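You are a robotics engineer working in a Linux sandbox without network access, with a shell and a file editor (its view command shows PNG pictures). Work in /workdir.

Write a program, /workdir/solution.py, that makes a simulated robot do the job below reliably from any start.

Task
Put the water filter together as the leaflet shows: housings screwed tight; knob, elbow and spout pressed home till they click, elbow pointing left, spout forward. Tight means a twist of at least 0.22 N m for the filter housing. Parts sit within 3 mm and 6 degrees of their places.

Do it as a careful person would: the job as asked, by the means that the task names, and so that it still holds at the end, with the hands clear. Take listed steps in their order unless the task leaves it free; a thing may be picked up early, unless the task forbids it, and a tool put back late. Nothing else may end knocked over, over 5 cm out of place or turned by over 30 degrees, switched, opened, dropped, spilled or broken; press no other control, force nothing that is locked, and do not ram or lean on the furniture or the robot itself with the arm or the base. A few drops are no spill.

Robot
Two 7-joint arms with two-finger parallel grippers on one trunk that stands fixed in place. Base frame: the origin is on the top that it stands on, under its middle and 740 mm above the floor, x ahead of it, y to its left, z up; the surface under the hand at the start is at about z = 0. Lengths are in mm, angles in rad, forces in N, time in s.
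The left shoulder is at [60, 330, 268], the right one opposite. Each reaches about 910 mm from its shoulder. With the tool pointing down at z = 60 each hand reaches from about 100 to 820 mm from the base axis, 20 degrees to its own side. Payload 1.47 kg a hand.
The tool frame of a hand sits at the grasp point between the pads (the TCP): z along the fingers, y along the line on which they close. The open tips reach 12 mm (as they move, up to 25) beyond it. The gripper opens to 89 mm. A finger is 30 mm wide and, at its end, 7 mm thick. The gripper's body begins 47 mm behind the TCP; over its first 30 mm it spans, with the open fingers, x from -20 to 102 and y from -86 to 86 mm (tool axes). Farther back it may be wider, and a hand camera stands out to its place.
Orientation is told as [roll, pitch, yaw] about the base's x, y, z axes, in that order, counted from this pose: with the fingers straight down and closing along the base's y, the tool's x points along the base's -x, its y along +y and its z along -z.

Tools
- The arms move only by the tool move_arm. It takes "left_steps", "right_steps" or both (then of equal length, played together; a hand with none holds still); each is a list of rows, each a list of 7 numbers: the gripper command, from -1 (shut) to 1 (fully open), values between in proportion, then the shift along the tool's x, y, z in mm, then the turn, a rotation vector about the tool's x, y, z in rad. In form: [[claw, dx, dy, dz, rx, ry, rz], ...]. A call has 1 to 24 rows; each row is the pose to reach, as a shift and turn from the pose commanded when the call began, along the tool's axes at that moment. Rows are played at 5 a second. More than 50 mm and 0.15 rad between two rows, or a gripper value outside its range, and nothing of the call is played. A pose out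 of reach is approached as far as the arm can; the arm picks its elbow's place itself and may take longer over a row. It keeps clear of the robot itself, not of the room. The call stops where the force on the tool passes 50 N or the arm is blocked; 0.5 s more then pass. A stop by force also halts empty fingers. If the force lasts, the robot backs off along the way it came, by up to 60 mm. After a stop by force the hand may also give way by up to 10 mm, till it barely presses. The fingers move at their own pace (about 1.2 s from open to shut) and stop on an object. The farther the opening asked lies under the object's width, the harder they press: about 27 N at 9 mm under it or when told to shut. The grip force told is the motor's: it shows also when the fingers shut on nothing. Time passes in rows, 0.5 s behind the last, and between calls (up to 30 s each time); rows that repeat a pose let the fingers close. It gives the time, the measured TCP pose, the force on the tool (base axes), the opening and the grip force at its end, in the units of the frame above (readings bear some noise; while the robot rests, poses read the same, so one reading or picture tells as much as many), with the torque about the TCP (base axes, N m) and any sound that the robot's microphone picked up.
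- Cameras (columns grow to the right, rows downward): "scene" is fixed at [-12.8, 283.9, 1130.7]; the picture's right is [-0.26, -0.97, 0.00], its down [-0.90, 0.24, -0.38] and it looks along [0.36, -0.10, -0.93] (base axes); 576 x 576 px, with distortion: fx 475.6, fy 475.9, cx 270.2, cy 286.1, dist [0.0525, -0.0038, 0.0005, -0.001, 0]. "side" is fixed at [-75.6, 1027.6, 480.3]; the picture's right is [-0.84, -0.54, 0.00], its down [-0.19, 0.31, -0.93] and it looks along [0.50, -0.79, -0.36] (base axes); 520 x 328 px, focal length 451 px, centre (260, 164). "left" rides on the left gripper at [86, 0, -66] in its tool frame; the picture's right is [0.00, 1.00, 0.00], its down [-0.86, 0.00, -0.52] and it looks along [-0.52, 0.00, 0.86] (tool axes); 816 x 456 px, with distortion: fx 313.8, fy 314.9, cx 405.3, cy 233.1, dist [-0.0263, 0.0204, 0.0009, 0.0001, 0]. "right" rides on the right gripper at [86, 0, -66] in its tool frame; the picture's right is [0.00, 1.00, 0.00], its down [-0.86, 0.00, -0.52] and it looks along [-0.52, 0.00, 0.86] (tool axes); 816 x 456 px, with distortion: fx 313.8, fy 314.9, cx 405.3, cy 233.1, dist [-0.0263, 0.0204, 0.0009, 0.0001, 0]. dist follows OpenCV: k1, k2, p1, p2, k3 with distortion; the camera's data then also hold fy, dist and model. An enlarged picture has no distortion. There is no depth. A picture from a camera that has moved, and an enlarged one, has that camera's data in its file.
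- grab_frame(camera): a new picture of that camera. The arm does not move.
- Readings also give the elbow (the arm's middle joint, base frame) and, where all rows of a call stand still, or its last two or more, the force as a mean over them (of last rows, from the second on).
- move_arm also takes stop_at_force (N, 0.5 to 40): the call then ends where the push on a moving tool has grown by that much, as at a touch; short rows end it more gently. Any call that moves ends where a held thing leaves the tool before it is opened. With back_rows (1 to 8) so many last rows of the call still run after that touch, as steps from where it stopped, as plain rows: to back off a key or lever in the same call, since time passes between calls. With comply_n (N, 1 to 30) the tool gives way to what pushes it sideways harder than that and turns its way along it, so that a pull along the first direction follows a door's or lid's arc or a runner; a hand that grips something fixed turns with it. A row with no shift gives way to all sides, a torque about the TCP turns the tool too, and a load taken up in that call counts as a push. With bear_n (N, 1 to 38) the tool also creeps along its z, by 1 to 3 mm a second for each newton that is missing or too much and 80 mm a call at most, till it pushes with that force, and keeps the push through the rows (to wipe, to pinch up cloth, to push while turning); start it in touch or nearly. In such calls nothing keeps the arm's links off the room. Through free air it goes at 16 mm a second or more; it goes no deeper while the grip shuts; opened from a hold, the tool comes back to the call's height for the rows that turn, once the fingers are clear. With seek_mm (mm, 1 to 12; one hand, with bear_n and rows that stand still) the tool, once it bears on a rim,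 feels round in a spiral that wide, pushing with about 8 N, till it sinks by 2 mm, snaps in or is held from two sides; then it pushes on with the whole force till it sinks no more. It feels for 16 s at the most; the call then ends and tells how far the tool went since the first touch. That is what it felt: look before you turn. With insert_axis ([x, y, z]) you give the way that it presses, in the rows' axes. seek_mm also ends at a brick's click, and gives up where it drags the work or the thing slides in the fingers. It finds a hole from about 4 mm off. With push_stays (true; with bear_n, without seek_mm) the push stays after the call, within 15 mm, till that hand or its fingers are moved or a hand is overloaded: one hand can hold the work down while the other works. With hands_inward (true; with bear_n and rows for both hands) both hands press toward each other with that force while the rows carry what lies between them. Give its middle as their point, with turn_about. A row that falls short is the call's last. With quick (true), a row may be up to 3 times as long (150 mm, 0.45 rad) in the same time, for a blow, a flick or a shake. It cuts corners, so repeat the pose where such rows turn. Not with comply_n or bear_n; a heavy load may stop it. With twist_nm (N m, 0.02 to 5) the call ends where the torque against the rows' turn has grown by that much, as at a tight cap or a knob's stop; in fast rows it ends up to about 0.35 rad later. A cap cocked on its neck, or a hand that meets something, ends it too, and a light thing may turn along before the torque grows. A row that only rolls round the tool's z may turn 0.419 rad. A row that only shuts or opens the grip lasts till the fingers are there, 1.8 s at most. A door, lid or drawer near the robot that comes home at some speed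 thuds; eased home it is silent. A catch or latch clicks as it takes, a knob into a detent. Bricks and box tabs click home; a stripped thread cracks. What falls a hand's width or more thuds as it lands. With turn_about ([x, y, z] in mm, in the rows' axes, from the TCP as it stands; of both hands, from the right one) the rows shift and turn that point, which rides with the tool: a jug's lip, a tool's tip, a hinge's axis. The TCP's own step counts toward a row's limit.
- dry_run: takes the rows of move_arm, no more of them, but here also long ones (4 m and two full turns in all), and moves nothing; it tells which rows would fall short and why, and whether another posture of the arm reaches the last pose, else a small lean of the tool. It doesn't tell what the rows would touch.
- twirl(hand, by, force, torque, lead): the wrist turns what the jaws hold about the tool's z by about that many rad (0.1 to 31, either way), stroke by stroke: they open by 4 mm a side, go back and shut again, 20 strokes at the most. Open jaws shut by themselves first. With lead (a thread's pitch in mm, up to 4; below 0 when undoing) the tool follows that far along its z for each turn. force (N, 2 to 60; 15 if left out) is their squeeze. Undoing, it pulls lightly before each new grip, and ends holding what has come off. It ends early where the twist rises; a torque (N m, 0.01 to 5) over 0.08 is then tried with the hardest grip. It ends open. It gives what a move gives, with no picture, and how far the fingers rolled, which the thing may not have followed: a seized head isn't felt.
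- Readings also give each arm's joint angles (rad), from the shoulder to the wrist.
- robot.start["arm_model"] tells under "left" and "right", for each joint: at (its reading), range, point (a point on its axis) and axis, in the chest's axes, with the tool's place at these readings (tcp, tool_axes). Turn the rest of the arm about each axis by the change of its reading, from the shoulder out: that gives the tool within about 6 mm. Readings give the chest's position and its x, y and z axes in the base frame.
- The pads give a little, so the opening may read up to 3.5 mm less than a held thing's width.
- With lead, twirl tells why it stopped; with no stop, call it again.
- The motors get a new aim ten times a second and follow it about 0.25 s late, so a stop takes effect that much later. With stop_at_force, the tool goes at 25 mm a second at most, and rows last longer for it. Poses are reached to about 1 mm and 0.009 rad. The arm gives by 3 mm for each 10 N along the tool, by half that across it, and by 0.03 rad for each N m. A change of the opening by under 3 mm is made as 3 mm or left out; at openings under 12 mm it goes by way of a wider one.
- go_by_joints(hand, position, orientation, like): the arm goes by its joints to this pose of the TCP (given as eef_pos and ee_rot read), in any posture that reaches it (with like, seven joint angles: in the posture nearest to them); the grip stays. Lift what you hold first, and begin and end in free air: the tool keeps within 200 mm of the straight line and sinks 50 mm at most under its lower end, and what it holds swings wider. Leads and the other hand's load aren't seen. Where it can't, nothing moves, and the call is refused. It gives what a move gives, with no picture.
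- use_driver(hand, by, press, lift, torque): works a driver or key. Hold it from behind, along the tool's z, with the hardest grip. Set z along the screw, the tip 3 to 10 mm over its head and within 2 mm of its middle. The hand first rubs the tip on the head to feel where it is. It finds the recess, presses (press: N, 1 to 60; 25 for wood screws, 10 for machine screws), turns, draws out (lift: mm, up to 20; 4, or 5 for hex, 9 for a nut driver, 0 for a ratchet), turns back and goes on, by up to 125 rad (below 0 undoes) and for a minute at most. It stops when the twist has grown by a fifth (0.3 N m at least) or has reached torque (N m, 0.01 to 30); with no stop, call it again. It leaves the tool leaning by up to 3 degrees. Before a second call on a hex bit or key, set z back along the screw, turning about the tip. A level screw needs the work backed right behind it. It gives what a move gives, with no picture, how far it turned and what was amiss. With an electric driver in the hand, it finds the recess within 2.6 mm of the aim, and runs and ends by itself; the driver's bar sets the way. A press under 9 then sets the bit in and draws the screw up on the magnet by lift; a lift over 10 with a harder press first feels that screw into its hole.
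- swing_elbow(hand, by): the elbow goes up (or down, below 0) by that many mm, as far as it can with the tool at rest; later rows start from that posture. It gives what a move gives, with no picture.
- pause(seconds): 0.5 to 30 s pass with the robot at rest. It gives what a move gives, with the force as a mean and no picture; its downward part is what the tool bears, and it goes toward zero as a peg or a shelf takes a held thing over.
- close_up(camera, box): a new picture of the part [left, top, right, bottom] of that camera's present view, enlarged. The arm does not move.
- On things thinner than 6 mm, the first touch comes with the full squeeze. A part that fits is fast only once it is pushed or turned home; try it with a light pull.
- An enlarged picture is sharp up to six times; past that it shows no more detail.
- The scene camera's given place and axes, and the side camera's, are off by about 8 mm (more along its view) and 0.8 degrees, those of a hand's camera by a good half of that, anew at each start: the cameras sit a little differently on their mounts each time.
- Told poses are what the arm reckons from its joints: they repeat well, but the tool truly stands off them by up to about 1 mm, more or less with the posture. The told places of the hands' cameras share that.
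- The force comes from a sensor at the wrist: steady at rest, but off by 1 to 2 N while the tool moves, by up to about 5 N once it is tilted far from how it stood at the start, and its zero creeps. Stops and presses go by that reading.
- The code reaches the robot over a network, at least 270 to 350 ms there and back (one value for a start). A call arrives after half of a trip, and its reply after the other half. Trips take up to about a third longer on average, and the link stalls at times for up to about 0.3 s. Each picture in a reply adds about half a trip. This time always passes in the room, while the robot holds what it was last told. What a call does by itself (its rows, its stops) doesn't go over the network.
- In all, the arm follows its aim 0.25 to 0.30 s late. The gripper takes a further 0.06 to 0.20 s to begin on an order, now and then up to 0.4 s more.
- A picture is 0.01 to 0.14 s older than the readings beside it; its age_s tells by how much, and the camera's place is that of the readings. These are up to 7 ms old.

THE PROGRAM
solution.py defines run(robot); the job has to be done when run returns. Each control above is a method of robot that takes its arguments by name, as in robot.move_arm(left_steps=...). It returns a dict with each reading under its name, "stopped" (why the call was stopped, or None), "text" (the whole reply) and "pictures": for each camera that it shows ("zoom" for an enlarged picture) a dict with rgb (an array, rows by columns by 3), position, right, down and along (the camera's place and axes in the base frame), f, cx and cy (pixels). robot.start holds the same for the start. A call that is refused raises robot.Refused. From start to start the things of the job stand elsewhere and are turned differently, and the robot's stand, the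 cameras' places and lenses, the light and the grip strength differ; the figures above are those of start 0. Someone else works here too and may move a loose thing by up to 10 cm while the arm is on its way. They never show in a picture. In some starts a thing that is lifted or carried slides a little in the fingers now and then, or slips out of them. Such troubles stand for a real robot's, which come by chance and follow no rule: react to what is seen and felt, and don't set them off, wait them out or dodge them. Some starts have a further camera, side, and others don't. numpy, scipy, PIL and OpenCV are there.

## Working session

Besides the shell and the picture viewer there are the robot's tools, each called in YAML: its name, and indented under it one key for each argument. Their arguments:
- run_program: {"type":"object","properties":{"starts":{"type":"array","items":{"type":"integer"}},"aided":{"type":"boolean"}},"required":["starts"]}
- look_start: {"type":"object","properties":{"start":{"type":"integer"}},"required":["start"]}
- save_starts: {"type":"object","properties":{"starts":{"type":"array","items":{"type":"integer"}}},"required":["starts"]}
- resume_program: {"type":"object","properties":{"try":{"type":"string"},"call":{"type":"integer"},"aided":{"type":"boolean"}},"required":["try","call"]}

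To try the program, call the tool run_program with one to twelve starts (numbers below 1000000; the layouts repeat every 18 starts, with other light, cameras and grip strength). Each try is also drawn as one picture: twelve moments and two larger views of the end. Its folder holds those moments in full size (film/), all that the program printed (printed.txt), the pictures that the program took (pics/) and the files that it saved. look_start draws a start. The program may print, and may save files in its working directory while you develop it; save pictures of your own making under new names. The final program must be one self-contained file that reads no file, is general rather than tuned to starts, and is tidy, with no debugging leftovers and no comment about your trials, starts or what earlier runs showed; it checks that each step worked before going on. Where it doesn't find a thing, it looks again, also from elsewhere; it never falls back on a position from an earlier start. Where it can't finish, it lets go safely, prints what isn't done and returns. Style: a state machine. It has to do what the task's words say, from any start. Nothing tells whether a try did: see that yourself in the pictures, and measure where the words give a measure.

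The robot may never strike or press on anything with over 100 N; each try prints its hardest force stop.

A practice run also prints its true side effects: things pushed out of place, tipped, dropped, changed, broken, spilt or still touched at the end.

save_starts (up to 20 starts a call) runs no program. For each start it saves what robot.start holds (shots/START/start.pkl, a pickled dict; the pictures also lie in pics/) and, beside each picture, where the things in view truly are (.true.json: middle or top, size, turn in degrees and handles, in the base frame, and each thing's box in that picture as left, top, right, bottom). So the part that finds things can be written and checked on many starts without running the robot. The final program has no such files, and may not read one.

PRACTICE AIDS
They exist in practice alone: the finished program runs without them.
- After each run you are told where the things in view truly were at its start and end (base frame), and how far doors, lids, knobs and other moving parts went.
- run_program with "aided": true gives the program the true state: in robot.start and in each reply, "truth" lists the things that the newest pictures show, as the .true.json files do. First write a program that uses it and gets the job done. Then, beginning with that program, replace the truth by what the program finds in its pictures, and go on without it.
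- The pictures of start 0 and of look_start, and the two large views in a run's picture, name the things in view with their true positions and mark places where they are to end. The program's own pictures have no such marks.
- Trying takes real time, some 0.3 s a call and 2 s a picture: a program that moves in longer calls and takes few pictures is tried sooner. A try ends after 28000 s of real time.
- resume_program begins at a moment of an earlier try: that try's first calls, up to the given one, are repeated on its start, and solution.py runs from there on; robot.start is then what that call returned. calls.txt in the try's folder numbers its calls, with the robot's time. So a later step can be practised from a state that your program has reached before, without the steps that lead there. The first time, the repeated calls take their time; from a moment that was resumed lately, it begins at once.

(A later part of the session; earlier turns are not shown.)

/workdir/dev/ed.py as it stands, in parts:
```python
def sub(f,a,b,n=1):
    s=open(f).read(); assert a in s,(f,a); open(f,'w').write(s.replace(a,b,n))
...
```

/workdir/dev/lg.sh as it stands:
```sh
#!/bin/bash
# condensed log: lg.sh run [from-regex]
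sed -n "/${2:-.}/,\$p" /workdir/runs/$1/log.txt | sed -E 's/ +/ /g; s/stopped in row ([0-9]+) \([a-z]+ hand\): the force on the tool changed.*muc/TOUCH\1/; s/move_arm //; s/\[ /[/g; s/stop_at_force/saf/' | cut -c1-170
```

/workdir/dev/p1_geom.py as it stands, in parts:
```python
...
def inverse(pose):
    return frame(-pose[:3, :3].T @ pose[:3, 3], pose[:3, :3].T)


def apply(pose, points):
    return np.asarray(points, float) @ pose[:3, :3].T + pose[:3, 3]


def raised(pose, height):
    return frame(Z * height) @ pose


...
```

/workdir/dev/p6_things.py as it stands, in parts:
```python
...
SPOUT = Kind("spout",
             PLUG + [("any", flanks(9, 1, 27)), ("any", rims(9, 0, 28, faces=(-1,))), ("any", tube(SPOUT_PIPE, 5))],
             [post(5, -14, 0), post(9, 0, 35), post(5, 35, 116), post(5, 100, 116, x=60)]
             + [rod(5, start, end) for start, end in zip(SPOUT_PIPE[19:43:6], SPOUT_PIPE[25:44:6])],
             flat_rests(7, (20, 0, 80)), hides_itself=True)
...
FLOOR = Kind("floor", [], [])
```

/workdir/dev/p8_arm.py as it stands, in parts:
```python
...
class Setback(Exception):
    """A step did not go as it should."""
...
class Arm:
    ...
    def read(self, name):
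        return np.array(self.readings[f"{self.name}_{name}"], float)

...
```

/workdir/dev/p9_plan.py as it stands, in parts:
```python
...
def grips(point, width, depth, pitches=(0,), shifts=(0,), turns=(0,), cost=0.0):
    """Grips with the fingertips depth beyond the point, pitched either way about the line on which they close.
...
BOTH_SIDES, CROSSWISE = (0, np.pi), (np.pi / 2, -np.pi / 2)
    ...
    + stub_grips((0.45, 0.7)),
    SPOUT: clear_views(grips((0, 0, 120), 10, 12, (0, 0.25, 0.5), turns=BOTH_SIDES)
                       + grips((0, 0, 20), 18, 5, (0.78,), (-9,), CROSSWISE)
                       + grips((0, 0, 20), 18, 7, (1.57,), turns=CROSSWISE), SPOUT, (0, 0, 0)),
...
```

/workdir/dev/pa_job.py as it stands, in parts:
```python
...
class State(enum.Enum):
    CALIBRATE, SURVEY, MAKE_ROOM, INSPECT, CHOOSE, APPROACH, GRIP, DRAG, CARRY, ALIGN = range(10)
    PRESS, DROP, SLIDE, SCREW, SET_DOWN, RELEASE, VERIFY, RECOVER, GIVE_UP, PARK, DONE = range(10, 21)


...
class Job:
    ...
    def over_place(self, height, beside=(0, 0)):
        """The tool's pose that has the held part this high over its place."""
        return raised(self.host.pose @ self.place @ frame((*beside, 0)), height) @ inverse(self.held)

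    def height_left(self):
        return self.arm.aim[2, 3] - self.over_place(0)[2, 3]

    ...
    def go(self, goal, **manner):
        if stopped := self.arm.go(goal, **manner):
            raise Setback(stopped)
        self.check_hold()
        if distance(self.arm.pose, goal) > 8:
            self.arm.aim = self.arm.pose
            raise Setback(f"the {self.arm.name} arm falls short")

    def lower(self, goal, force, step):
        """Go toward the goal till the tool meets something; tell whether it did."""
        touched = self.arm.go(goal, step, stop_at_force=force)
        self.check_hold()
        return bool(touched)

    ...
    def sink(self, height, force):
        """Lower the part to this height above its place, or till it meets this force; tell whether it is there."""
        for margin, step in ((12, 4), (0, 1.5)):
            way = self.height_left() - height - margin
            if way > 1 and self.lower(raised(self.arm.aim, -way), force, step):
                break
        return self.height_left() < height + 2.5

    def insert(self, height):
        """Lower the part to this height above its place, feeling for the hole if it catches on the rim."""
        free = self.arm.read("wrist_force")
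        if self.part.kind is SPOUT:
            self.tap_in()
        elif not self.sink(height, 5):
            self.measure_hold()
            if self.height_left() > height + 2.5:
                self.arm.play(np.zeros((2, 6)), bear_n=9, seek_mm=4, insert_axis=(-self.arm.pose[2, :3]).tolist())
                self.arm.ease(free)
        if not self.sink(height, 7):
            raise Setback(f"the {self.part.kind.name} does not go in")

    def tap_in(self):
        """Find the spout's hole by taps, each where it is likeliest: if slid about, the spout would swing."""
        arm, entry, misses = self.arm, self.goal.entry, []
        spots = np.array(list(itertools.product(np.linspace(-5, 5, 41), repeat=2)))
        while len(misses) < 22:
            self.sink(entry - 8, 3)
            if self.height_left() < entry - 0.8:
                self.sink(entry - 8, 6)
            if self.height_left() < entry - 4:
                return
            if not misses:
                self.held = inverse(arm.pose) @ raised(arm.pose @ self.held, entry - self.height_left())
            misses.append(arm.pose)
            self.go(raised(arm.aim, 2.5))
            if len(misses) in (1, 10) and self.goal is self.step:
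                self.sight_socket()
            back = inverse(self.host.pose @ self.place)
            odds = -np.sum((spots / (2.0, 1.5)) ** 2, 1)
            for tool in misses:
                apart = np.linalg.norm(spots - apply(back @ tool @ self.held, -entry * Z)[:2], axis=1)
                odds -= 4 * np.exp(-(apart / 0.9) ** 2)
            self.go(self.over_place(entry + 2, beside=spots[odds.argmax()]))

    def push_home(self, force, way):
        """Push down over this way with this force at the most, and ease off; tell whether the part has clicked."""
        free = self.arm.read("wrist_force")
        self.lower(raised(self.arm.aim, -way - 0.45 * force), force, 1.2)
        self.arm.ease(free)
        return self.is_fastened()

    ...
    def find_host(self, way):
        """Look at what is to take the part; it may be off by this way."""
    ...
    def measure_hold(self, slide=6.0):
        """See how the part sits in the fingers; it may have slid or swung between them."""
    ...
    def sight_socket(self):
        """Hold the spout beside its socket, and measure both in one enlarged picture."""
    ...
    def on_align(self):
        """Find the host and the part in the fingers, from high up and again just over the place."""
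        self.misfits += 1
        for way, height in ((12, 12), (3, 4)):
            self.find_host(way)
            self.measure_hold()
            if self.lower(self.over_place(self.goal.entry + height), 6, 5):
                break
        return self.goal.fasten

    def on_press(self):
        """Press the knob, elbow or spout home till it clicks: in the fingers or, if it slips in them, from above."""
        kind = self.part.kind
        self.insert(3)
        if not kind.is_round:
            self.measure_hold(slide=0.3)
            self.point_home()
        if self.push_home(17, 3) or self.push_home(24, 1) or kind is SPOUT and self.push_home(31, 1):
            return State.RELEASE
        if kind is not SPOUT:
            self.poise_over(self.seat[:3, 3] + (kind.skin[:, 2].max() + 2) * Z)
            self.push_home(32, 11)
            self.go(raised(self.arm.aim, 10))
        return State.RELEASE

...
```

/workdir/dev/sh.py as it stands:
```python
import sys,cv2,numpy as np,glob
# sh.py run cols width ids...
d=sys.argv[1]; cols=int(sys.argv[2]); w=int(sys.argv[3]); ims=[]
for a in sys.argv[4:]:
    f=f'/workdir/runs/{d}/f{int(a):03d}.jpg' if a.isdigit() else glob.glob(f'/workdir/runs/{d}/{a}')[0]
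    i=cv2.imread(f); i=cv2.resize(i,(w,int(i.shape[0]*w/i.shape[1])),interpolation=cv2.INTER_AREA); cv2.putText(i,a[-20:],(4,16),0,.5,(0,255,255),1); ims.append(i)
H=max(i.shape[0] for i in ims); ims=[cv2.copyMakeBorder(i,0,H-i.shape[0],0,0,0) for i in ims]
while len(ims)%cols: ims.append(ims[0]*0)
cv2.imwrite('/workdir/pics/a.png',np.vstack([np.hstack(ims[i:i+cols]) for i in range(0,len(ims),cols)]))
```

```bash
cd /workdir/dev; cat ed.py; python3 - <<'EOF'
from ed import *
f='pa_job.py'
sub(f,'''    CALIBRATE, SURVEY, MAKE_ROOM, INSPECT, CHOOSE, APPROACH, GRIP, DRAG, CARRY, ALIGN = range(10)
    PRESS, DROP, SLIDE, SCREW, SET_DOWN, RELEASE, VERIFY, RECOVER, GIVE_UP, PARK, DONE = range(10, 21)''',
'''    CALIBRATE, SURVEY, MAKE_ROOM, INSPECT, CHOOSE, APPROACH, GRIP, DRAG, CARRY, ALIGN, TAP = range(11)
    PRESS, DROP, SLIDE, SCREW, SET_DOWN, RELEASE, VERIFY, RECOVER, GIVE_UP, PARK, DONE = range(11, 22)''')
sub(f,'''        if self.part.kind is SPOUT:
            self.tap_in()
        elif not self.sink(height, 5):
''','''        if self.part.kind is not SPOUT and not self.sink(height, 5):
''')
s=open(f).read()
a=s.index('    def tap_in(self):'); b=s.index('    def push_home(')
s=s[:a]+s[b:]
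s=s.replace('''    def on_press(self):''','''    def on_tap(self):
        """Find the spout's hole by taps, each where it is likeliest: if slid about, the spout would swing.

        The first tap is meant for the rim, and tells how low the spout hangs in the fingers.
        """
        arm, entry, misses = self.arm, self.goal.entry, []
        self.lower(self.over_place(entry + 18, beside=(6.5, 0)), 6, 5)
        if not self.lower(self.over_place(entry - 12, beside=(6.5, 0)), 3, 1.5):
            raise Setback("the spout does not meet the rim")
        self.held = inverse(arm.pose) @ raised(arm.pose @ self.held, entry - self.height_left())
        spots = np.array(list(itertools.product(np.linspace(-5, 5, 41), repeat=2)))
        while len(misses) < 20:
            self.go(raised(arm.aim, 2.5))
            if len(misses) % 7 == 0 and self.goal is self.step:
                self.sight_socket()
            back = inverse(self.host.pose @ self.place)
            odds = -np.sum((spots / (2.0, 1.5)) ** 2, 1)
            for tool in misses:
                apart = np.linalg.norm(spots - apply(back @ tool @ self.held, -entry * Z)[:2], axis=1)
                odds -= 4 * np.exp(-(apart / 0.9) ** 2)
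            self.go(self.over_place(entry + 2, beside=spots[odds.argmax()]))
            self.sink(entry - 8, 3)
            if self.height_left() < entry - 0.8:
                self.sink(entry - 8, 6)
            if self.height_left() < entry - 4.5:
                return self.goal.fasten
            misses.append(arm.pose)
        raise Setback("the spout does not find the hole")

    def on_press(self):''')
open(f,'w').write(s)
sub(f,'''        self.misfits += 1
        for way, height in ((12, 12), (3, 4)):
''','''        self.misfits += 1
        if self.part.kind is SPOUT and self.host.kind is not FLOOR:
            self.find_host(12)
            self.measure_hold(slide=1)
            return State.TAP
        for way, height in ((12, 12), (3, 4)):
''')
sub('p9_plan.py','''grips((0, 0, 120), 10, 12, (0, 0.25, 0.5), turns=BOTH_SIDES)
''','''grips((0, 0, 105), 10, 12, (0, 0.25), turns=BOTH_SIDES)
                       + grips((0, 0, 120), 10, 12, (0, 0.25, 0.5), turns=BOTH_SIDES, cost=4)
''')
EOF
./lg.sh 027_start99 "155 t261" | head -30; ./lg.sh 027_start37 "DROP" | grep -v "fit .* find_again m0.[5-9]" | tail -n +1 | grep -n -E "DROP|found knob|found hous|closely|^[a-z_]+:|chose|thud|survey" | head -70
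```

```text
def sub(f,a,b,n=1):
    s=open(f).read(); assert a in s,(f,a); open(f,'w').write(s.replace(a,b,n))
def method(f,name,new,cls_indent='    '):
    import re
    s=open(f).read()
    m=re.search(r'^%sdef %s\(.*?(?=^\n*%s(def |@|# ----)|^\n*(def |class |@|# ----|[A-Z])|\Z)'%(cls_indent,name,cls_indent),s,re.S|re.M); assert m,(f,name)
    open(f,'w').write(s[:m.start()]+(new.strip('\n')+'\n' if new.strip() else '')+(s[m.end():] if new.strip() else s[m.end():].lstrip('\n')))
[155 t261 cpu38] RELEASE right spout
release: the right arm falls short
[157 t265 cpu38] RECOVER right spout
[158 t266 cpu38] SURVEY right spout
 survey 2 3 views
 found base [498.8 -10.9 -0.3] [0.2 -0.2 -161.3] True T [501. -9. 31.] y-161.0 t0 d[-2.1 -1.8 -0.3]
 found housing [321.1 -223.6 5.6] [-0.7 -0.1 -0.1] True T [321. -222. 57.] y3.0 t0 d[0. -0.9 1.1]
 found housing [223.5 -228.3 6. ] [-0. -1.3 0. ] False T [221. -226. 57.] y3.0 t0 d[1.3 -2.2 1.5]
 found housing [420.3 -217.3 9.2] [0.6 0.3 0. ] False T [421. -217. 57.] y3.0 t0 d[-0.4 -0.9 4.7]
 found knob [273.1 -330.3 14.6] [0.3 89.9 41. ] False T [280. -325. 13.] y-7.0 t0 d[-0.1 0.6 1.6]
 found spout [483.4 -288.5 10.5] [90. -0. -177.5] False T [451. 41. 28.] y-132.0 t103 d[1.2 -262.9 -17.5]
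 found elbow [326.3 -316. 23.1] [0.2 0.1 -89.4] True T [326. -325. 28.] y93.0 t0 d[0.4 0.3 3.1]
[169 t290 cpu49] MAKE_ROOM right spout
[169 t290 cpu49] INSPECT right spout
 closely 22 spout False [483.4 -288.5 10.5] [90. -0. -177.5] -> [483.4 -288.5 10.5] [90. -0. -177.5] true [451. 41. 28.] y-132.0 t103 d[1.2 -262.9 -17.5]
inspect: the spout is not where it was
[179 t325 cpu52] RECOVER right spout
[180 t328 cpu52] SURVEY right spout
 survey 3 3 views
 found base [499.4 -10.7 0.1] [0.2 -0.3 -161.4] True T [501. -9. 31.] y-161.0 t0 d[-1.5 -1.6 0.1]
 found housing [321.7 -222.5 5.9] [-0.2 -0.4 -0.1] True T [321. -222. 57.] y3.0 t0 d[0.4 -0.3 1.4]
 found housing [222.7 -227.6 5.4] [-0.4 -0.7 -0.1] True T [221. -226. 57.] y3.0 t0 d[1.1 -1.3 0.9]
 found knob [281. -324.5 7.3] [-0. 0. -0.] False T [280. -325. 13.] y-7.0 t0 d[1. 0.5 3.3]
 found spout [365.7 -71.1 47.9] [0.2 0.2 109.3] True T [451. 41. 28.] y-132.0 t103 d[-94.4 -85.2 87.6]
 found elbow [325.7 -315.5 22.5] [-0. -0. -87.5] True T [326. -325. 28.] y93.0 t0 d[0.1 0.8 2.5]
[192 t352 cpu54] MAKE_ROOM right spout
[192 t352 cpu54] INSPECT right spout
[192 t352 cpu54] CHOOSE right spout
 chose right spout [365.7 -71.1 47.9] [0.2 0.2 109.3] grip cost 2.5 rise 61.0
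[192 t352 cpu54] APPROACH right spout
1:DROP 0.3 [208. -525. 92.]
2:carry: dropped
5: survey 2 3 views
6: found housing [45.2 -492.6 28.3] [-0.7 89.2 -103.5] False T [33. -543. 28.] y-103.0 t90 d[0.6 -0.8 1. ]
7: found housing [327.9 -554.6 32.9] [0.7 89.3 32.4] False T [374. -528. 36.] y-35.0 t85 d[-1.4 1. -2.5]
8: found housing [416.9 -561.2 44.9] [-176.8 80.8 -168. ] False T [469. -554. 35.] y-118.0 t99 d[-0.9 0.7 1.4]
9: found knob [198.3 -527.5 5.3] [0. -0. -0.] False T [198. -528. 13.] y111.0 t0 d[0.3 0.5 1.3]
13: closely 38 knob True [198.3 -527.5 5.3] [0. -0. -0.] -> [198.5 -527.7 4.8] [0.1 -0.5 0. ] true [198. -528. 13.] y111.0 t0 d[0.5 0.3 0.8]
15: chose right knob [198.5 -527.7 4.8] [-0.5 -0.1 90. ] grip cost 3.0 rise 26.0
22:DROP 0.0 [198. -528. 60.]
23:carry: dropped
26: survey 3 3 views
27: found housing [45.2 -492.2 27.5] [-0.7 89.2 -103.4] False T [33. -543. 28.] y-103.0 t90 d[0.6 -0.4 0.2]
28: found housing [416.9 -561.2 45.4] [-177.1 80.1 -168.2] False T [469. -554. 35.] y-118.0 t99 d[-1. 0.7 1.4]
29: found housing [328.3 -554.5 33.2] [0.4 88.7 32.2] False T [374. -528. 36.] y-35.0 t85 d[-1.1 1.1 -1.6]
30: found knob [157.9 -543.3 6.4] [0.2 -0.1 -0. ] False T [157. -544. 13.] y128.0 t180 d[0.9 0.7 2.4]
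34: closely 41 knob True [157.9 -543.3 6.4] [0.2 -0.1 -0. ] -> [157.2 -544. 22. ] [179.8 0.4 180. ] true [157. -544. 13.] y128.0 t180 d[0.3 0. 0. ]
36: chose right knob [157.2 -544. 22. ] [179.9 -0.5 30. ] grip cost 23.599999999999998 rise 25.0
53: chose right knob [204.5 -576.2 17.5] [120. 90. 0.] grip cost 11.8 rise 25.0
62:DROP 0.9 [412. -337. 115.]
63:carry: dropped
66: survey 4 3 views
68: found housing [418.1 -560.8 43.6] [-176.8 80.9 -167.9] False T [469. -554. 35.] y-118.0 t99 d[0.3 1.2 0.4]
69: found housing [329.9 -554.4 32.8] [0.2 87.6 31.8] False T [374. -528. 36.] y-35.0 t85 d[0.6 1.1 -1. ]
70: found knob [300.3 -406.1 12.8] [-179.7 90. -58.7] False T [298. -402. 12.] y31.0 t90 d[-2.4 3.6 0.8]
73: closely 48 knob True [300.3 -406.1 12.8] [-179.7 90. -58.7] -> [293.6 -394.2 14.7] [-0.2 89.8 -60.8] true [298. -402. 12.] y31.0 t90 d[0. -0.1 2.7]
75: chose right knob [293.6 -394.2 14.7] [-0. 89.8 -60.6] grip cost 11.8 rise 25.0
81:approach: the knob is not where it was
84: survey 5 3 views
86: found housing [46.6 -490.9 29.4] [-2. 89.7 -104.9] False T [33. -543. 28.] y-103.0 t90 d[1.9 0.9 1.7]
87: found housing [417.5 -561.3 43.3] [-176.7 81.1 -167.8] False T [469. -554. 35.] y-118.0 t99 d[-0.3 0.7 0.3]
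88: found housing [329.4 -554.6 32.5] [0.2 86.9 32.5] False T [374. -528. 36.] y-35.0 t85 d[-0.3 1.4 -0.7]
89: found knob [293.7 -393.2 14.9] [0.2 89.7 -61.8] False T [298. -402. 12.] y31.0 t90 d[-0.1 0.8 3. ]
93: closely 51 knob True [293.7 -393.2 14.9] [0.2 89.7 -61.8] -> [293.7 -393.9 13.2] [0.9 88.6 -58.7] true [298. -402. 12.] y31.0 t90 d[0.2 0.3 1.4]
95: chose right knob [293.7 -393.9 13.2] [-0. 88.6 -59.6] grip cost 11.8 rise 25.0
101:approach: the knob is not where it was
104: survey 6 3 views
106: found housing [46.5 -491.1 29.2] [-176. 89.9 81. ] False T [33. -543. 28.] y-103.0 t90 d[1.7 0.8 1.1]
107: found housing [330.2 -554.3 31.9] [0.1 85.7 32.8] False T [374. -528. 36.] y-35.0 t85 d[0.3 1.9 -0.2]
108: found housing [417.6 -560.6 43.9] [-176.6 81.3 -168. ] False T [469. -554. 35.] y-118.0 t99 d[-0.1 1.1 1. ]
109: found knob [293.6 -393.5 14. ] [0.1 88.6 -60.9] False T [298. -402. 12.] y31.0 t90 d[-0. 0.6 2.2]
113: closely 54 knob True [293.6 -393.5 14. ] [0.1 88.6 -60.9] -> [293.5 -394.8 13. ] [-0.8 87. -60.2] true [298. -402. 12.] y31.0 t90 d[0. -0.5 1.4]
115: chose right knob [293.5 -394.8 13. ] [-0. 87. -59.4] grip cost 11.8 rise 25.0
121:approach: the knob is not where it was
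124: survey 7 3 views
126: found housing [330.4 -554.2 31.4] [0.1 84.8 32.4] False T [374. -528. 36.] y-35.0 t85 d[0.6 1.8 0.1]
127: found housing [417.6 -560.8 44.2] [-176.6 81.4 -168.1] False T [469. -554. 35.] y-118.0 t99 d[-0.1 0.8 1.3]
128: found housing [46.2 -490.9 28.5] [-178.2 89.7 78.5] False T [33. -543. 28.] y-103.0 t90 d[1.2 1. 0.3]
129: found knob [292.7 -394.6 14.1] [179.3 89.8 127.5] False T [298. -402. 12.] y31.0 t90 d[0.3 0.3 2.1]
133: closely 57 knob True [292.7 -394.6 14.1] [179.3 89.8 127.5] -> [301.7 -407.4 14.1] [-177.8 86.6 -52.5] true [298. -402. 12.] y31.0 t90 d[-1.5 1.9 1.6]
135:choose: there is no room to take the knob
138: survey 8 3 views
140: found housing [46. -491.1 28. ] [-177.8 89.8 78.9] False T [33. -543. 28.] y-103.0 t90 d[0.9 0.8 -0.2]
141: found housing [330.4 -554.3 31.1] [0.1 84.5 32.4] False T [374. -528. 36.] y-35.0 t85 d[0.6 1.6 0.1]
142: found housing [417.6 -560.8 44.3] [-176.6 81.3 -168.1] False T [469. -554. 35.] y-118.0 t99 d[-0.1 0.9 1.4]
143: found knob [301.9 -407.1 14.3] [3.7 84.1 129.3] False T [298. -402. 12.] y31.0 t90 d[-1.3 2.2 3.3]
147: closely 58 knob True [301.9 -407.1 14.3] [3.7 84.1 129.3] -> [302.2 -408.6 12.3] [25.3 87.2 143.5] true [298. -402. 12.] y31.0 t90 d[-0.1 1.3 0.7]
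149: chose right knob [302.2 -408.6 12.3] [0. 87.5 118.2] grip cost 18.1 rise 33.0
153:approach: the knob is not where it was
156: survey 9 3 views
158: found housing [417.6 -560.9 43.8] [-176.6 81.4 -167.8] False T [469. -554. 35.] y-118.0 t99 d[-0.1 1. 1. ]
159: found housing [46.1 -490.9 28.4] [-178.4 89.7 78.3] False T [33. -543. 28.] y-103.0 t90 d[1. 1.1 0.2]
160: found housing [330.5 -554.2 31.3] [0.1 84.5 32.6] False T [374. -528. 36.] y-35.0 t85 d[0.5 1.8 0.4]
161: found knob [293.2 -394.2 15.1] [-175.4 84.5 128.7] False T [298. -402. 12.] y31.0 t90 d[0.2 0.4 2.2]
165: closely 60 knob True [293.2 -394.2 15.1] [-175.4 84.5 128.7] -> [301.2 -407. 13.5] [7.4 87.5 128.8] true [298. -402. 12.] y31.0 t90 d[-1.5 2.7 1.8]
167:choose: there is no room to take the knob
170: survey 10 3 views
172: found housing [417.4 -560.4 44.2] [-176.5 81.5 -168.2] False T [469. -554. 35.] y-118.0 t99 d[-0.2 1.1 1.4]
173: found housing [46.2 -490.9 28.7] [-178.7 89.6 78. ] False T [33. -543. 28.] y-103.0 t90 d[1.2 1. 0.3]
174: found housing [330.5 -554.2 31.2] [0.1 84.4 32.7] False T [374. -528. 36.] y-35.0 t85 d[0.5 2. 0.3]
```

```bash
cd /workdir/dev; ./lg.sh 027_start37 | grep -n -E "found (hous|knob|tray)|^\[.*(APPROACH|CHOOSE|PRESS|CARRY)|thud|DROP|blocked|force|chose" | head -42; ls ../runs/027_start37 | grep -v "^f[0-9]" | head -40; python3 sh.py 027_start37 2 1400 49 50 52 53
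```

```text
10: found tray [253. -633.2 1. ] [0. -0. 174.3] True T [252. -631. 10.] y-96.0 t0 d[1. -2.2 -3. ]
11: found tray [237.8 54.4 0.5] [0. -0. 176.7] True T [237. 53. 6.] y-93.0 t0 d[0.8 1.4 0.5]
15: found housing [45. -495. 27.6] [-1.1 89.5 -103.8] False T [33. -543. 28.] y-103.0 t90 d[0.5 -3.2 0.1]
16: found housing [258.9 -578.8 1.5] [-0.3 -0.5 0. ] True T [258. -577. 57.] y-6.0 t0 d[0.4 -1.5 -3. ]
17: found housing [358.9 -588.2 1.3] [0.1 -0.6 -0. ] True T [357. -587. 57.] y-6.0 t0 d[1.4 -1.3 -3.2]
20: found knob [108.5 -619.2 5. ] [0.1 0.1 -0. ] False T [109. -617. 13.] y92.0 t0 d[-0.5 -2.2 1. ]
28:[72 t108 cpu34] CHOOSE left spout
29: chose right spout [349.7 -685.3 20.8] [0.8 0.8 -96.3] grip cost 0.0 rise 51.0
30:[72 t108 cpu35] APPROACH right spout
37:[84 t158 cpu35] CARRY right spout
48:[95 t173 cpu36] PRESS right spout
58:[109 t193 cpu36] CARRY right spout
67:[120 t206 cpu37] PRESS right spout
71:[124 t213 cpu37] CARRY right spout
80:[135 t226 cpu37] PRESS right spout
88:[147 t243 cpu37] CARRY right spout
97:[158 t255 cpu38] PRESS right spout
114:[192 t310 cpu40] CHOOSE right knob
115: chose right knob [109.3 -617.1 5.3] [-0.4 -0.5 90. ] grip cost 0.0 rise 26.0
116:[192 t310 cpu42] APPROACH right knob
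123:[204 t334 cpu42] CARRY right knob
124:DROP 0.3 [208. -525. 92.]
129: found housing [45.2 -492.6 28.3] [-0.7 89.2 -103.5] False T [33. -543. 28.] y-103.0 t90 d[0.6 -0.8 1. ]
130: found housing [327.9 -554.6 32.9] [0.7 89.3 32.4] False T [374. -528. 36.] y-35.0 t85 d[-1.4 1. -2.5]
131: found housing [416.9 -561.2 44.9] [-176.8 80.8 -168. ] False T [469. -554. 35.] y-118.0 t99 d[-0.9 0.7 1.4]
132: found knob [198.3 -527.5 5.3] [0. -0. -0.] False T [198. -528. 13.] y111.0 t0 d[0.3 0.5 1.3]
137:[234 t407 cpu58] CHOOSE right knob
138: chose right knob [198.5 -527.7 4.8] [-0.5 -0.1 90. ] grip cost 3.0 rise 26.0
139:[234 t407 cpu60] APPROACH right knob
146:[246 t428 cpu60] CARRY right knob
147:DROP 0.0 [198. -528. 60.]
152: found housing [45.2 -492.2 27.5] [-0.7 89.2 -103.4] False T [33. -543. 28.] y-103.0 t90 d[0.6 -0.4 0.2]
153: found housing [416.9 -561.2 45.4] [-177.1 80.1 -168.2] False T [469. -554. 35.] y-118.0 t99 d[-1. 0.7 1.4]
154: found housing [328.3 -554.5 33.2] [0.4 88.7 32.2] False T [374. -528. 36.] y-35.0 t85 d[-1.1 1.1 -1.6]
155: found knob [157.9 -543.3 6.4] [0.2 -0.1 -0. ] False T [157. -544. 13.] y128.0 t180 d[0.9 0.7 2.4]
160:[269 t480 cpu64] CHOOSE right knob
161: chose right knob [157.2 -544. 22. ] [179.9 -0.5 30. ] grip cost 23.599999999999998 rise 25.0
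162:[269 t480 cpu68] APPROACH right knob
169:[282 t507 cpu68] CARRY right knob
179:[294 t531 cpu72] CHOOSE right knob
180: chose right knob [204.5 -576.2 17.5] [120. 90. 0.] grip cost 11.8 rise 25.0
181:[294 t531 cpu73] APPROACH right knob
calls.txt
ck
film
film.png
log.txt
pics
printed.txt
solution.py
survey1.pkl
survey10.pkl
survey2.pkl
survey3.pkl
survey4.pkl
survey5.pkl
survey6.pkl
survey7.pkl
survey8.pkl
survey9.pkl
```

View /workdir/pics/a.png

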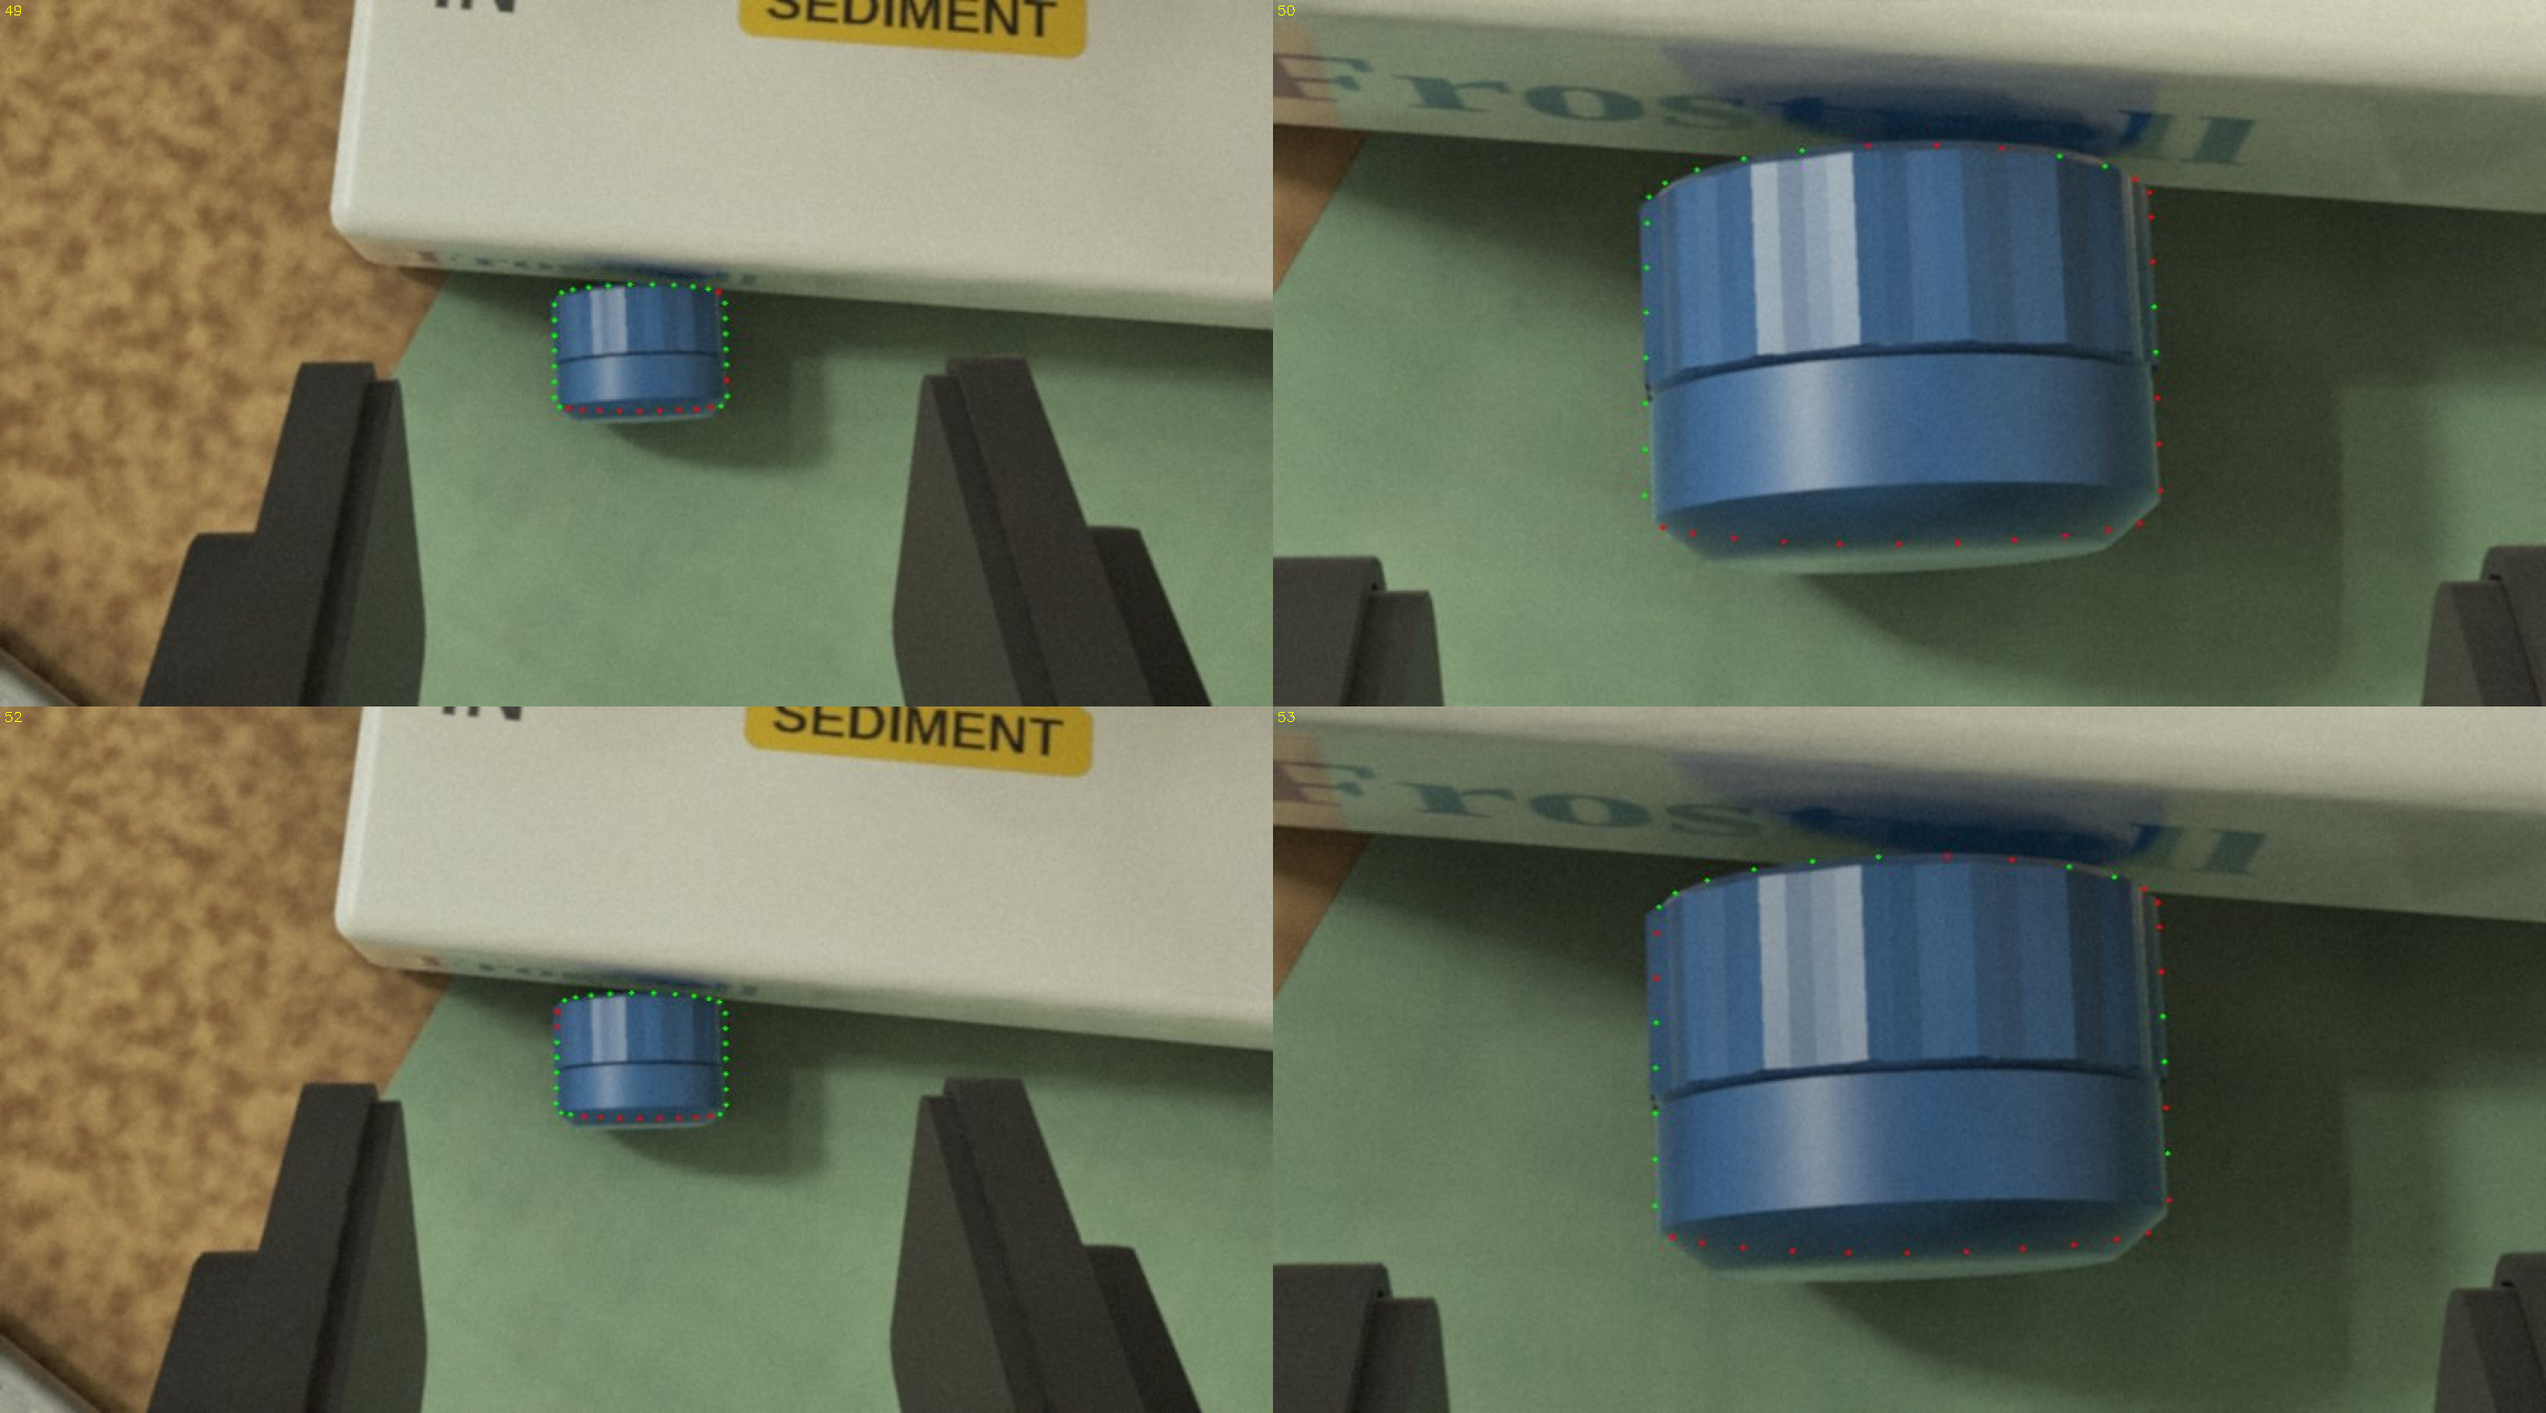

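```bash
cd /workdir/dev; cat p2_outline.py; ./lg.sh 027_start37 | sed -n '29,38p;108,128p'; ls ../runs/027_start37/film; sed -n '70,86p;188,212p' ../runs/027_start37/calls.txt | cut -c1-150
```

```text
# --------------------------------------------------------------------------------------
# Outlines. A feature maps the eye's place to edge points, their tangents and the
# directions in which its colour ends; a shape is a list of (colour, feature).
# --------------------------------------------------------------------------------------


def round_about(radius):
    angles = np.linspace(0, 2 * np.pi, int(np.clip(2 * radius, 20, 44)), endpoint=False)
    outward = np.c_[np.cos(angles), np.sin(angles), 0 * angles]
    return outward, np.cross(Z, outward)


def circle(centre, radius, facing=1):
    """A round edge on a face that looks up (facing 1) or down (facing -1)."""
    outward, tangent = round_about(radius)

    def feature(eye):
        count = len(outward) if (eye[2] - centre[2]) * facing > 0 else 0
        return centre + radius * outward[:count], tangent[:count], outward[:count]
    return feature


def rims(radius, low, high, side=1, faces=(-1, 1)):
    """The stretches of a cylinder's two rims that bound it (side 1) or its bore (side -1).

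    faces names the ends that are bare: -1 the lower one, 1 the upper one.
    """
    outward, tangent = round_about(radius)

    def feature(eye):
        found = []
        for height, facing in ((low, -1), (high, 1)):
            points = radius * outward + height * Z
            wall_seen = side * np.sum(outward * (eye - points), 1) > 0
            bounds = wall_seen != (facing in faces and (eye[2] - height) * facing > 0)
            found.append((points[bounds], tangent[bounds], side * outward[bounds] + facing * Z))
        return tuple(np.concatenate(column) for column in zip(*found))
    return feature


def tube(path, radius):
    """Both flanks of a round rod along the path."""
    path = np.asarray(path, float)
    tangent = unit(np.gradient(path, axis=0))

    def feature(eye):
        sight = eye - path
        sight -= tangent * np.sum(sight * tangent, 1, keepdims=True)
        lean = np.minimum(radius / np.linalg.norm(sight, axis=1, keepdims=True), 1)
        across = np.cross(tangent, unit(sight)) * np.sqrt(1 - lean ** 2)
        outward = np.concatenate([lean * unit(sight) + across, lean * unit(sight) - across])
        return np.tile(path, (2, 1)) + radius * outward, np.tile(tangent, (2, 1)), outward
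    return feature


def spaced(start, end, step=3.0):
    count = max(2, int(np.linalg.norm(np.subtract(end, start)) / step) + 1)
    return np.linspace(start, end, count)


def flanks(radius, low, high):
    return tube(spaced(low * Z, high * Z, max(2.0, (high - low) / 14)), radius)


def line(start, end, outward, step=3.0, seen_from=0):
    """A straight edge, if need be only as seen from outside (seen_from 1) or from inside (-1)."""
    points = spaced(start, end, step)
    tangent, outward = (np.tile(unit(np.array(v, float)), (len(points), 1))
                        for v in (points[1] - points[0], outward))

    def feature(eye):
        count = 0 if seen_from * (eye - points[0]) @ outward[0] < 0 else len(points)
        return points[:count], tangent[:count], outward[:count]
    return feature


def oblong(centre, half_x, half_y, corner, **manner):
    """The four sides of a level rectangle, without its corners."""
    sides = []
    for outward, along, reach, length in ((X, Y, half_x, half_y), (Y, X, half_y, half_x)):
        for sign in (1, -1):
            middle, half = centre + sign * reach * outward, (length - corner) * along
            sides.append(line(middle - half, middle + half, sign * outward, **manner))
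    return sides


def placed(pose, feature):
    back = inverse(pose)

    def moved(eye):
        points, tangent, outward = feature(apply(back, eye))
        return apply(pose, points), tangent @ pose[:3, :3].T, outward @ pose[:3, :3].T
    return moved


def drum(colour, radius, low, high, faces=(-1, 1)):
    return [(colour, rims(radius, low, high, faces=faces)), (colour, flanks(radius, low + 1, high - 1))]


def moved_shape(pose, shape):
    return [(colour, placed(pose, feature)) for colour, feature in shape]

 chose right spout [349.7 -685.3 20.8] [0.8 0.8 -96.3] grip cost 0.0 rise 51.0
[72 t108 cpu35] APPROACH right spout
 fit 3 find_again m0.66 n97 moved [-1.3 0.6 -0.6] [0.4 0.7 0.3] -> [344.2 -713.6 87.6] [0.1 1.1 -96. ]
 true [344. -712. 88.] y-6.0 t2 d[0.2 -1.6 -0.4]
 fit 4 find_again m0.67 n97 moved [0. -0. -0.4] [0.6 -0.2 0. ] -> [344.2 -713.6 87.2] [0.2 1.7 -95.9]
 true [344. -712. 88.] y-6.0 t2 d[0.2 -1.6 -0.8]
[79 t149 cpu35] GRIP right spout
 #81 {'saf': 6} at [346.3 -687.3 152.7] op 23.6 F[0.2 -0.2 0.1] T[0.04, 0.03, 0.0] 
[84 t158 cpu35] CARRY right spout
 to base [504.3 -211. 46.2] [-0. 0. -65.9]
[177 t282 cpu38] VERIFY right spout
 fit 33 find_again m0.73 n345 moved [1. -0.3 -0.2] [0. -0. 0.3] -> [376.3 -283. -0.2] [-0. -0. 24.6]
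 fit 34 find_again m0.70 n100 moved [0.5 -0.3 -0.9] [-0.5 -0.3 2.3] -> [516.4 -235.1 114.8] [0.1 -0.6 -63.2]
 true [516. -236. 117.] y24.0 t0 d[0.4 0.9 -2.2]
[181 t286 cpu38] INSPECT right knob
 closely 35 knob True [108.5 -619.2 5. ] [0.1 0.1 -0. ] -> [109.3 -617.1 5.3] [0.5 -0.4 -0. ] true [109. -617. 13.] y92.0 t0 d[0.3 -0.2 1.3]
[192 t310 cpu40] CHOOSE right knob
 chose right knob [109.3 -617.1 5.3] [-0.4 -0.5 90. ] grip cost 0.0 rise 26.0
[192 t310 cpu42] APPROACH right knob
 fit 36 find_again m0.53 n29 moved [0. -0.8 -0. ] [0. -0.1 -0. ] -> [109.3 -618. 14.3] [-0.5 -0.6 90. ]
 true [109. -617. 13.] y92.0 t0 d[0.3 -1. 1.3]
 fit 37 find_again m0.51 n30 moved [0.3 0.6 -0.5] [-0. -0.1 -0. ] -> [109.6 -617.4 13.8] [-0.5 -0.5 90. ]
 true [109. -617. 13.] y92.0 t0 d[0.6 -0.4 0.8]
[199 t322 cpu42] GRIP right knob
 #201 {'saf': 6} at [109.6 -617.5 33.2] op 38.8 F[0.3 -0.4 0. ] T[0.06, 0.06, 0.0] 
[204 t334 cpu42] CARRY right knob
DROP 0.3 [208. -525. 92.]
carry: dropped
[208 t341 cpu42] RECOVER right knob
[211 t345 cpu42] SURVEY right knob
 survey 2 3 views
00_0s.png
01_35s.png
02_59s.png
03_96s.png
04_170s.png
05_238s.png
06_295s.png
07_430s.png
08_610s.png
09_795s.png
10_882s.png
11_1028s.png
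70 102.0 s grab_frame
71 105.0 s go_by_joints
72 107.7 s go_by_joints
73 142.1 s go_by_joints
74 144.2 s move_arm
75 145.5 s pause
76 145.8 s close_up
77 147.5 s move_arm
78 148.8 s pause
79 149.1 s close_up
80 150.4 s move_arm
81 153.6 s move_arm
82 155.2 s move_arm
83 156.7 s move_arm
84 157.9 s move_arm
85 161.2 s go_by_joints
86 162.5 s pause
188 305.6 s pause
189 305.9 s close_up
190 308.6 s go_by_joints
191 309.9 s pause
192 310.2 s close_up
193 315.5 s go_by_joints
194 317.4 s move_arm
195 318.7 s pause
196 319.0 s close_up
197 320.8 s move_arm
198 322.2 s pause
199 322.5 s close_up
200 323.7 s move_arm
201 325.8 s move_arm
202 331.6 s move_arm
203 333.0 s move_arm
204 334.3 s move_arm
205 336.1 s go_by_joints
206 337.4 s go_by_joints
207 338.9 s move_arm
208 340.6 s move_arm
209 342.2 s move_arm
210 343.6 s move_arm
211 344.9 s move_arm
212 348.1 s go_by_joints
```

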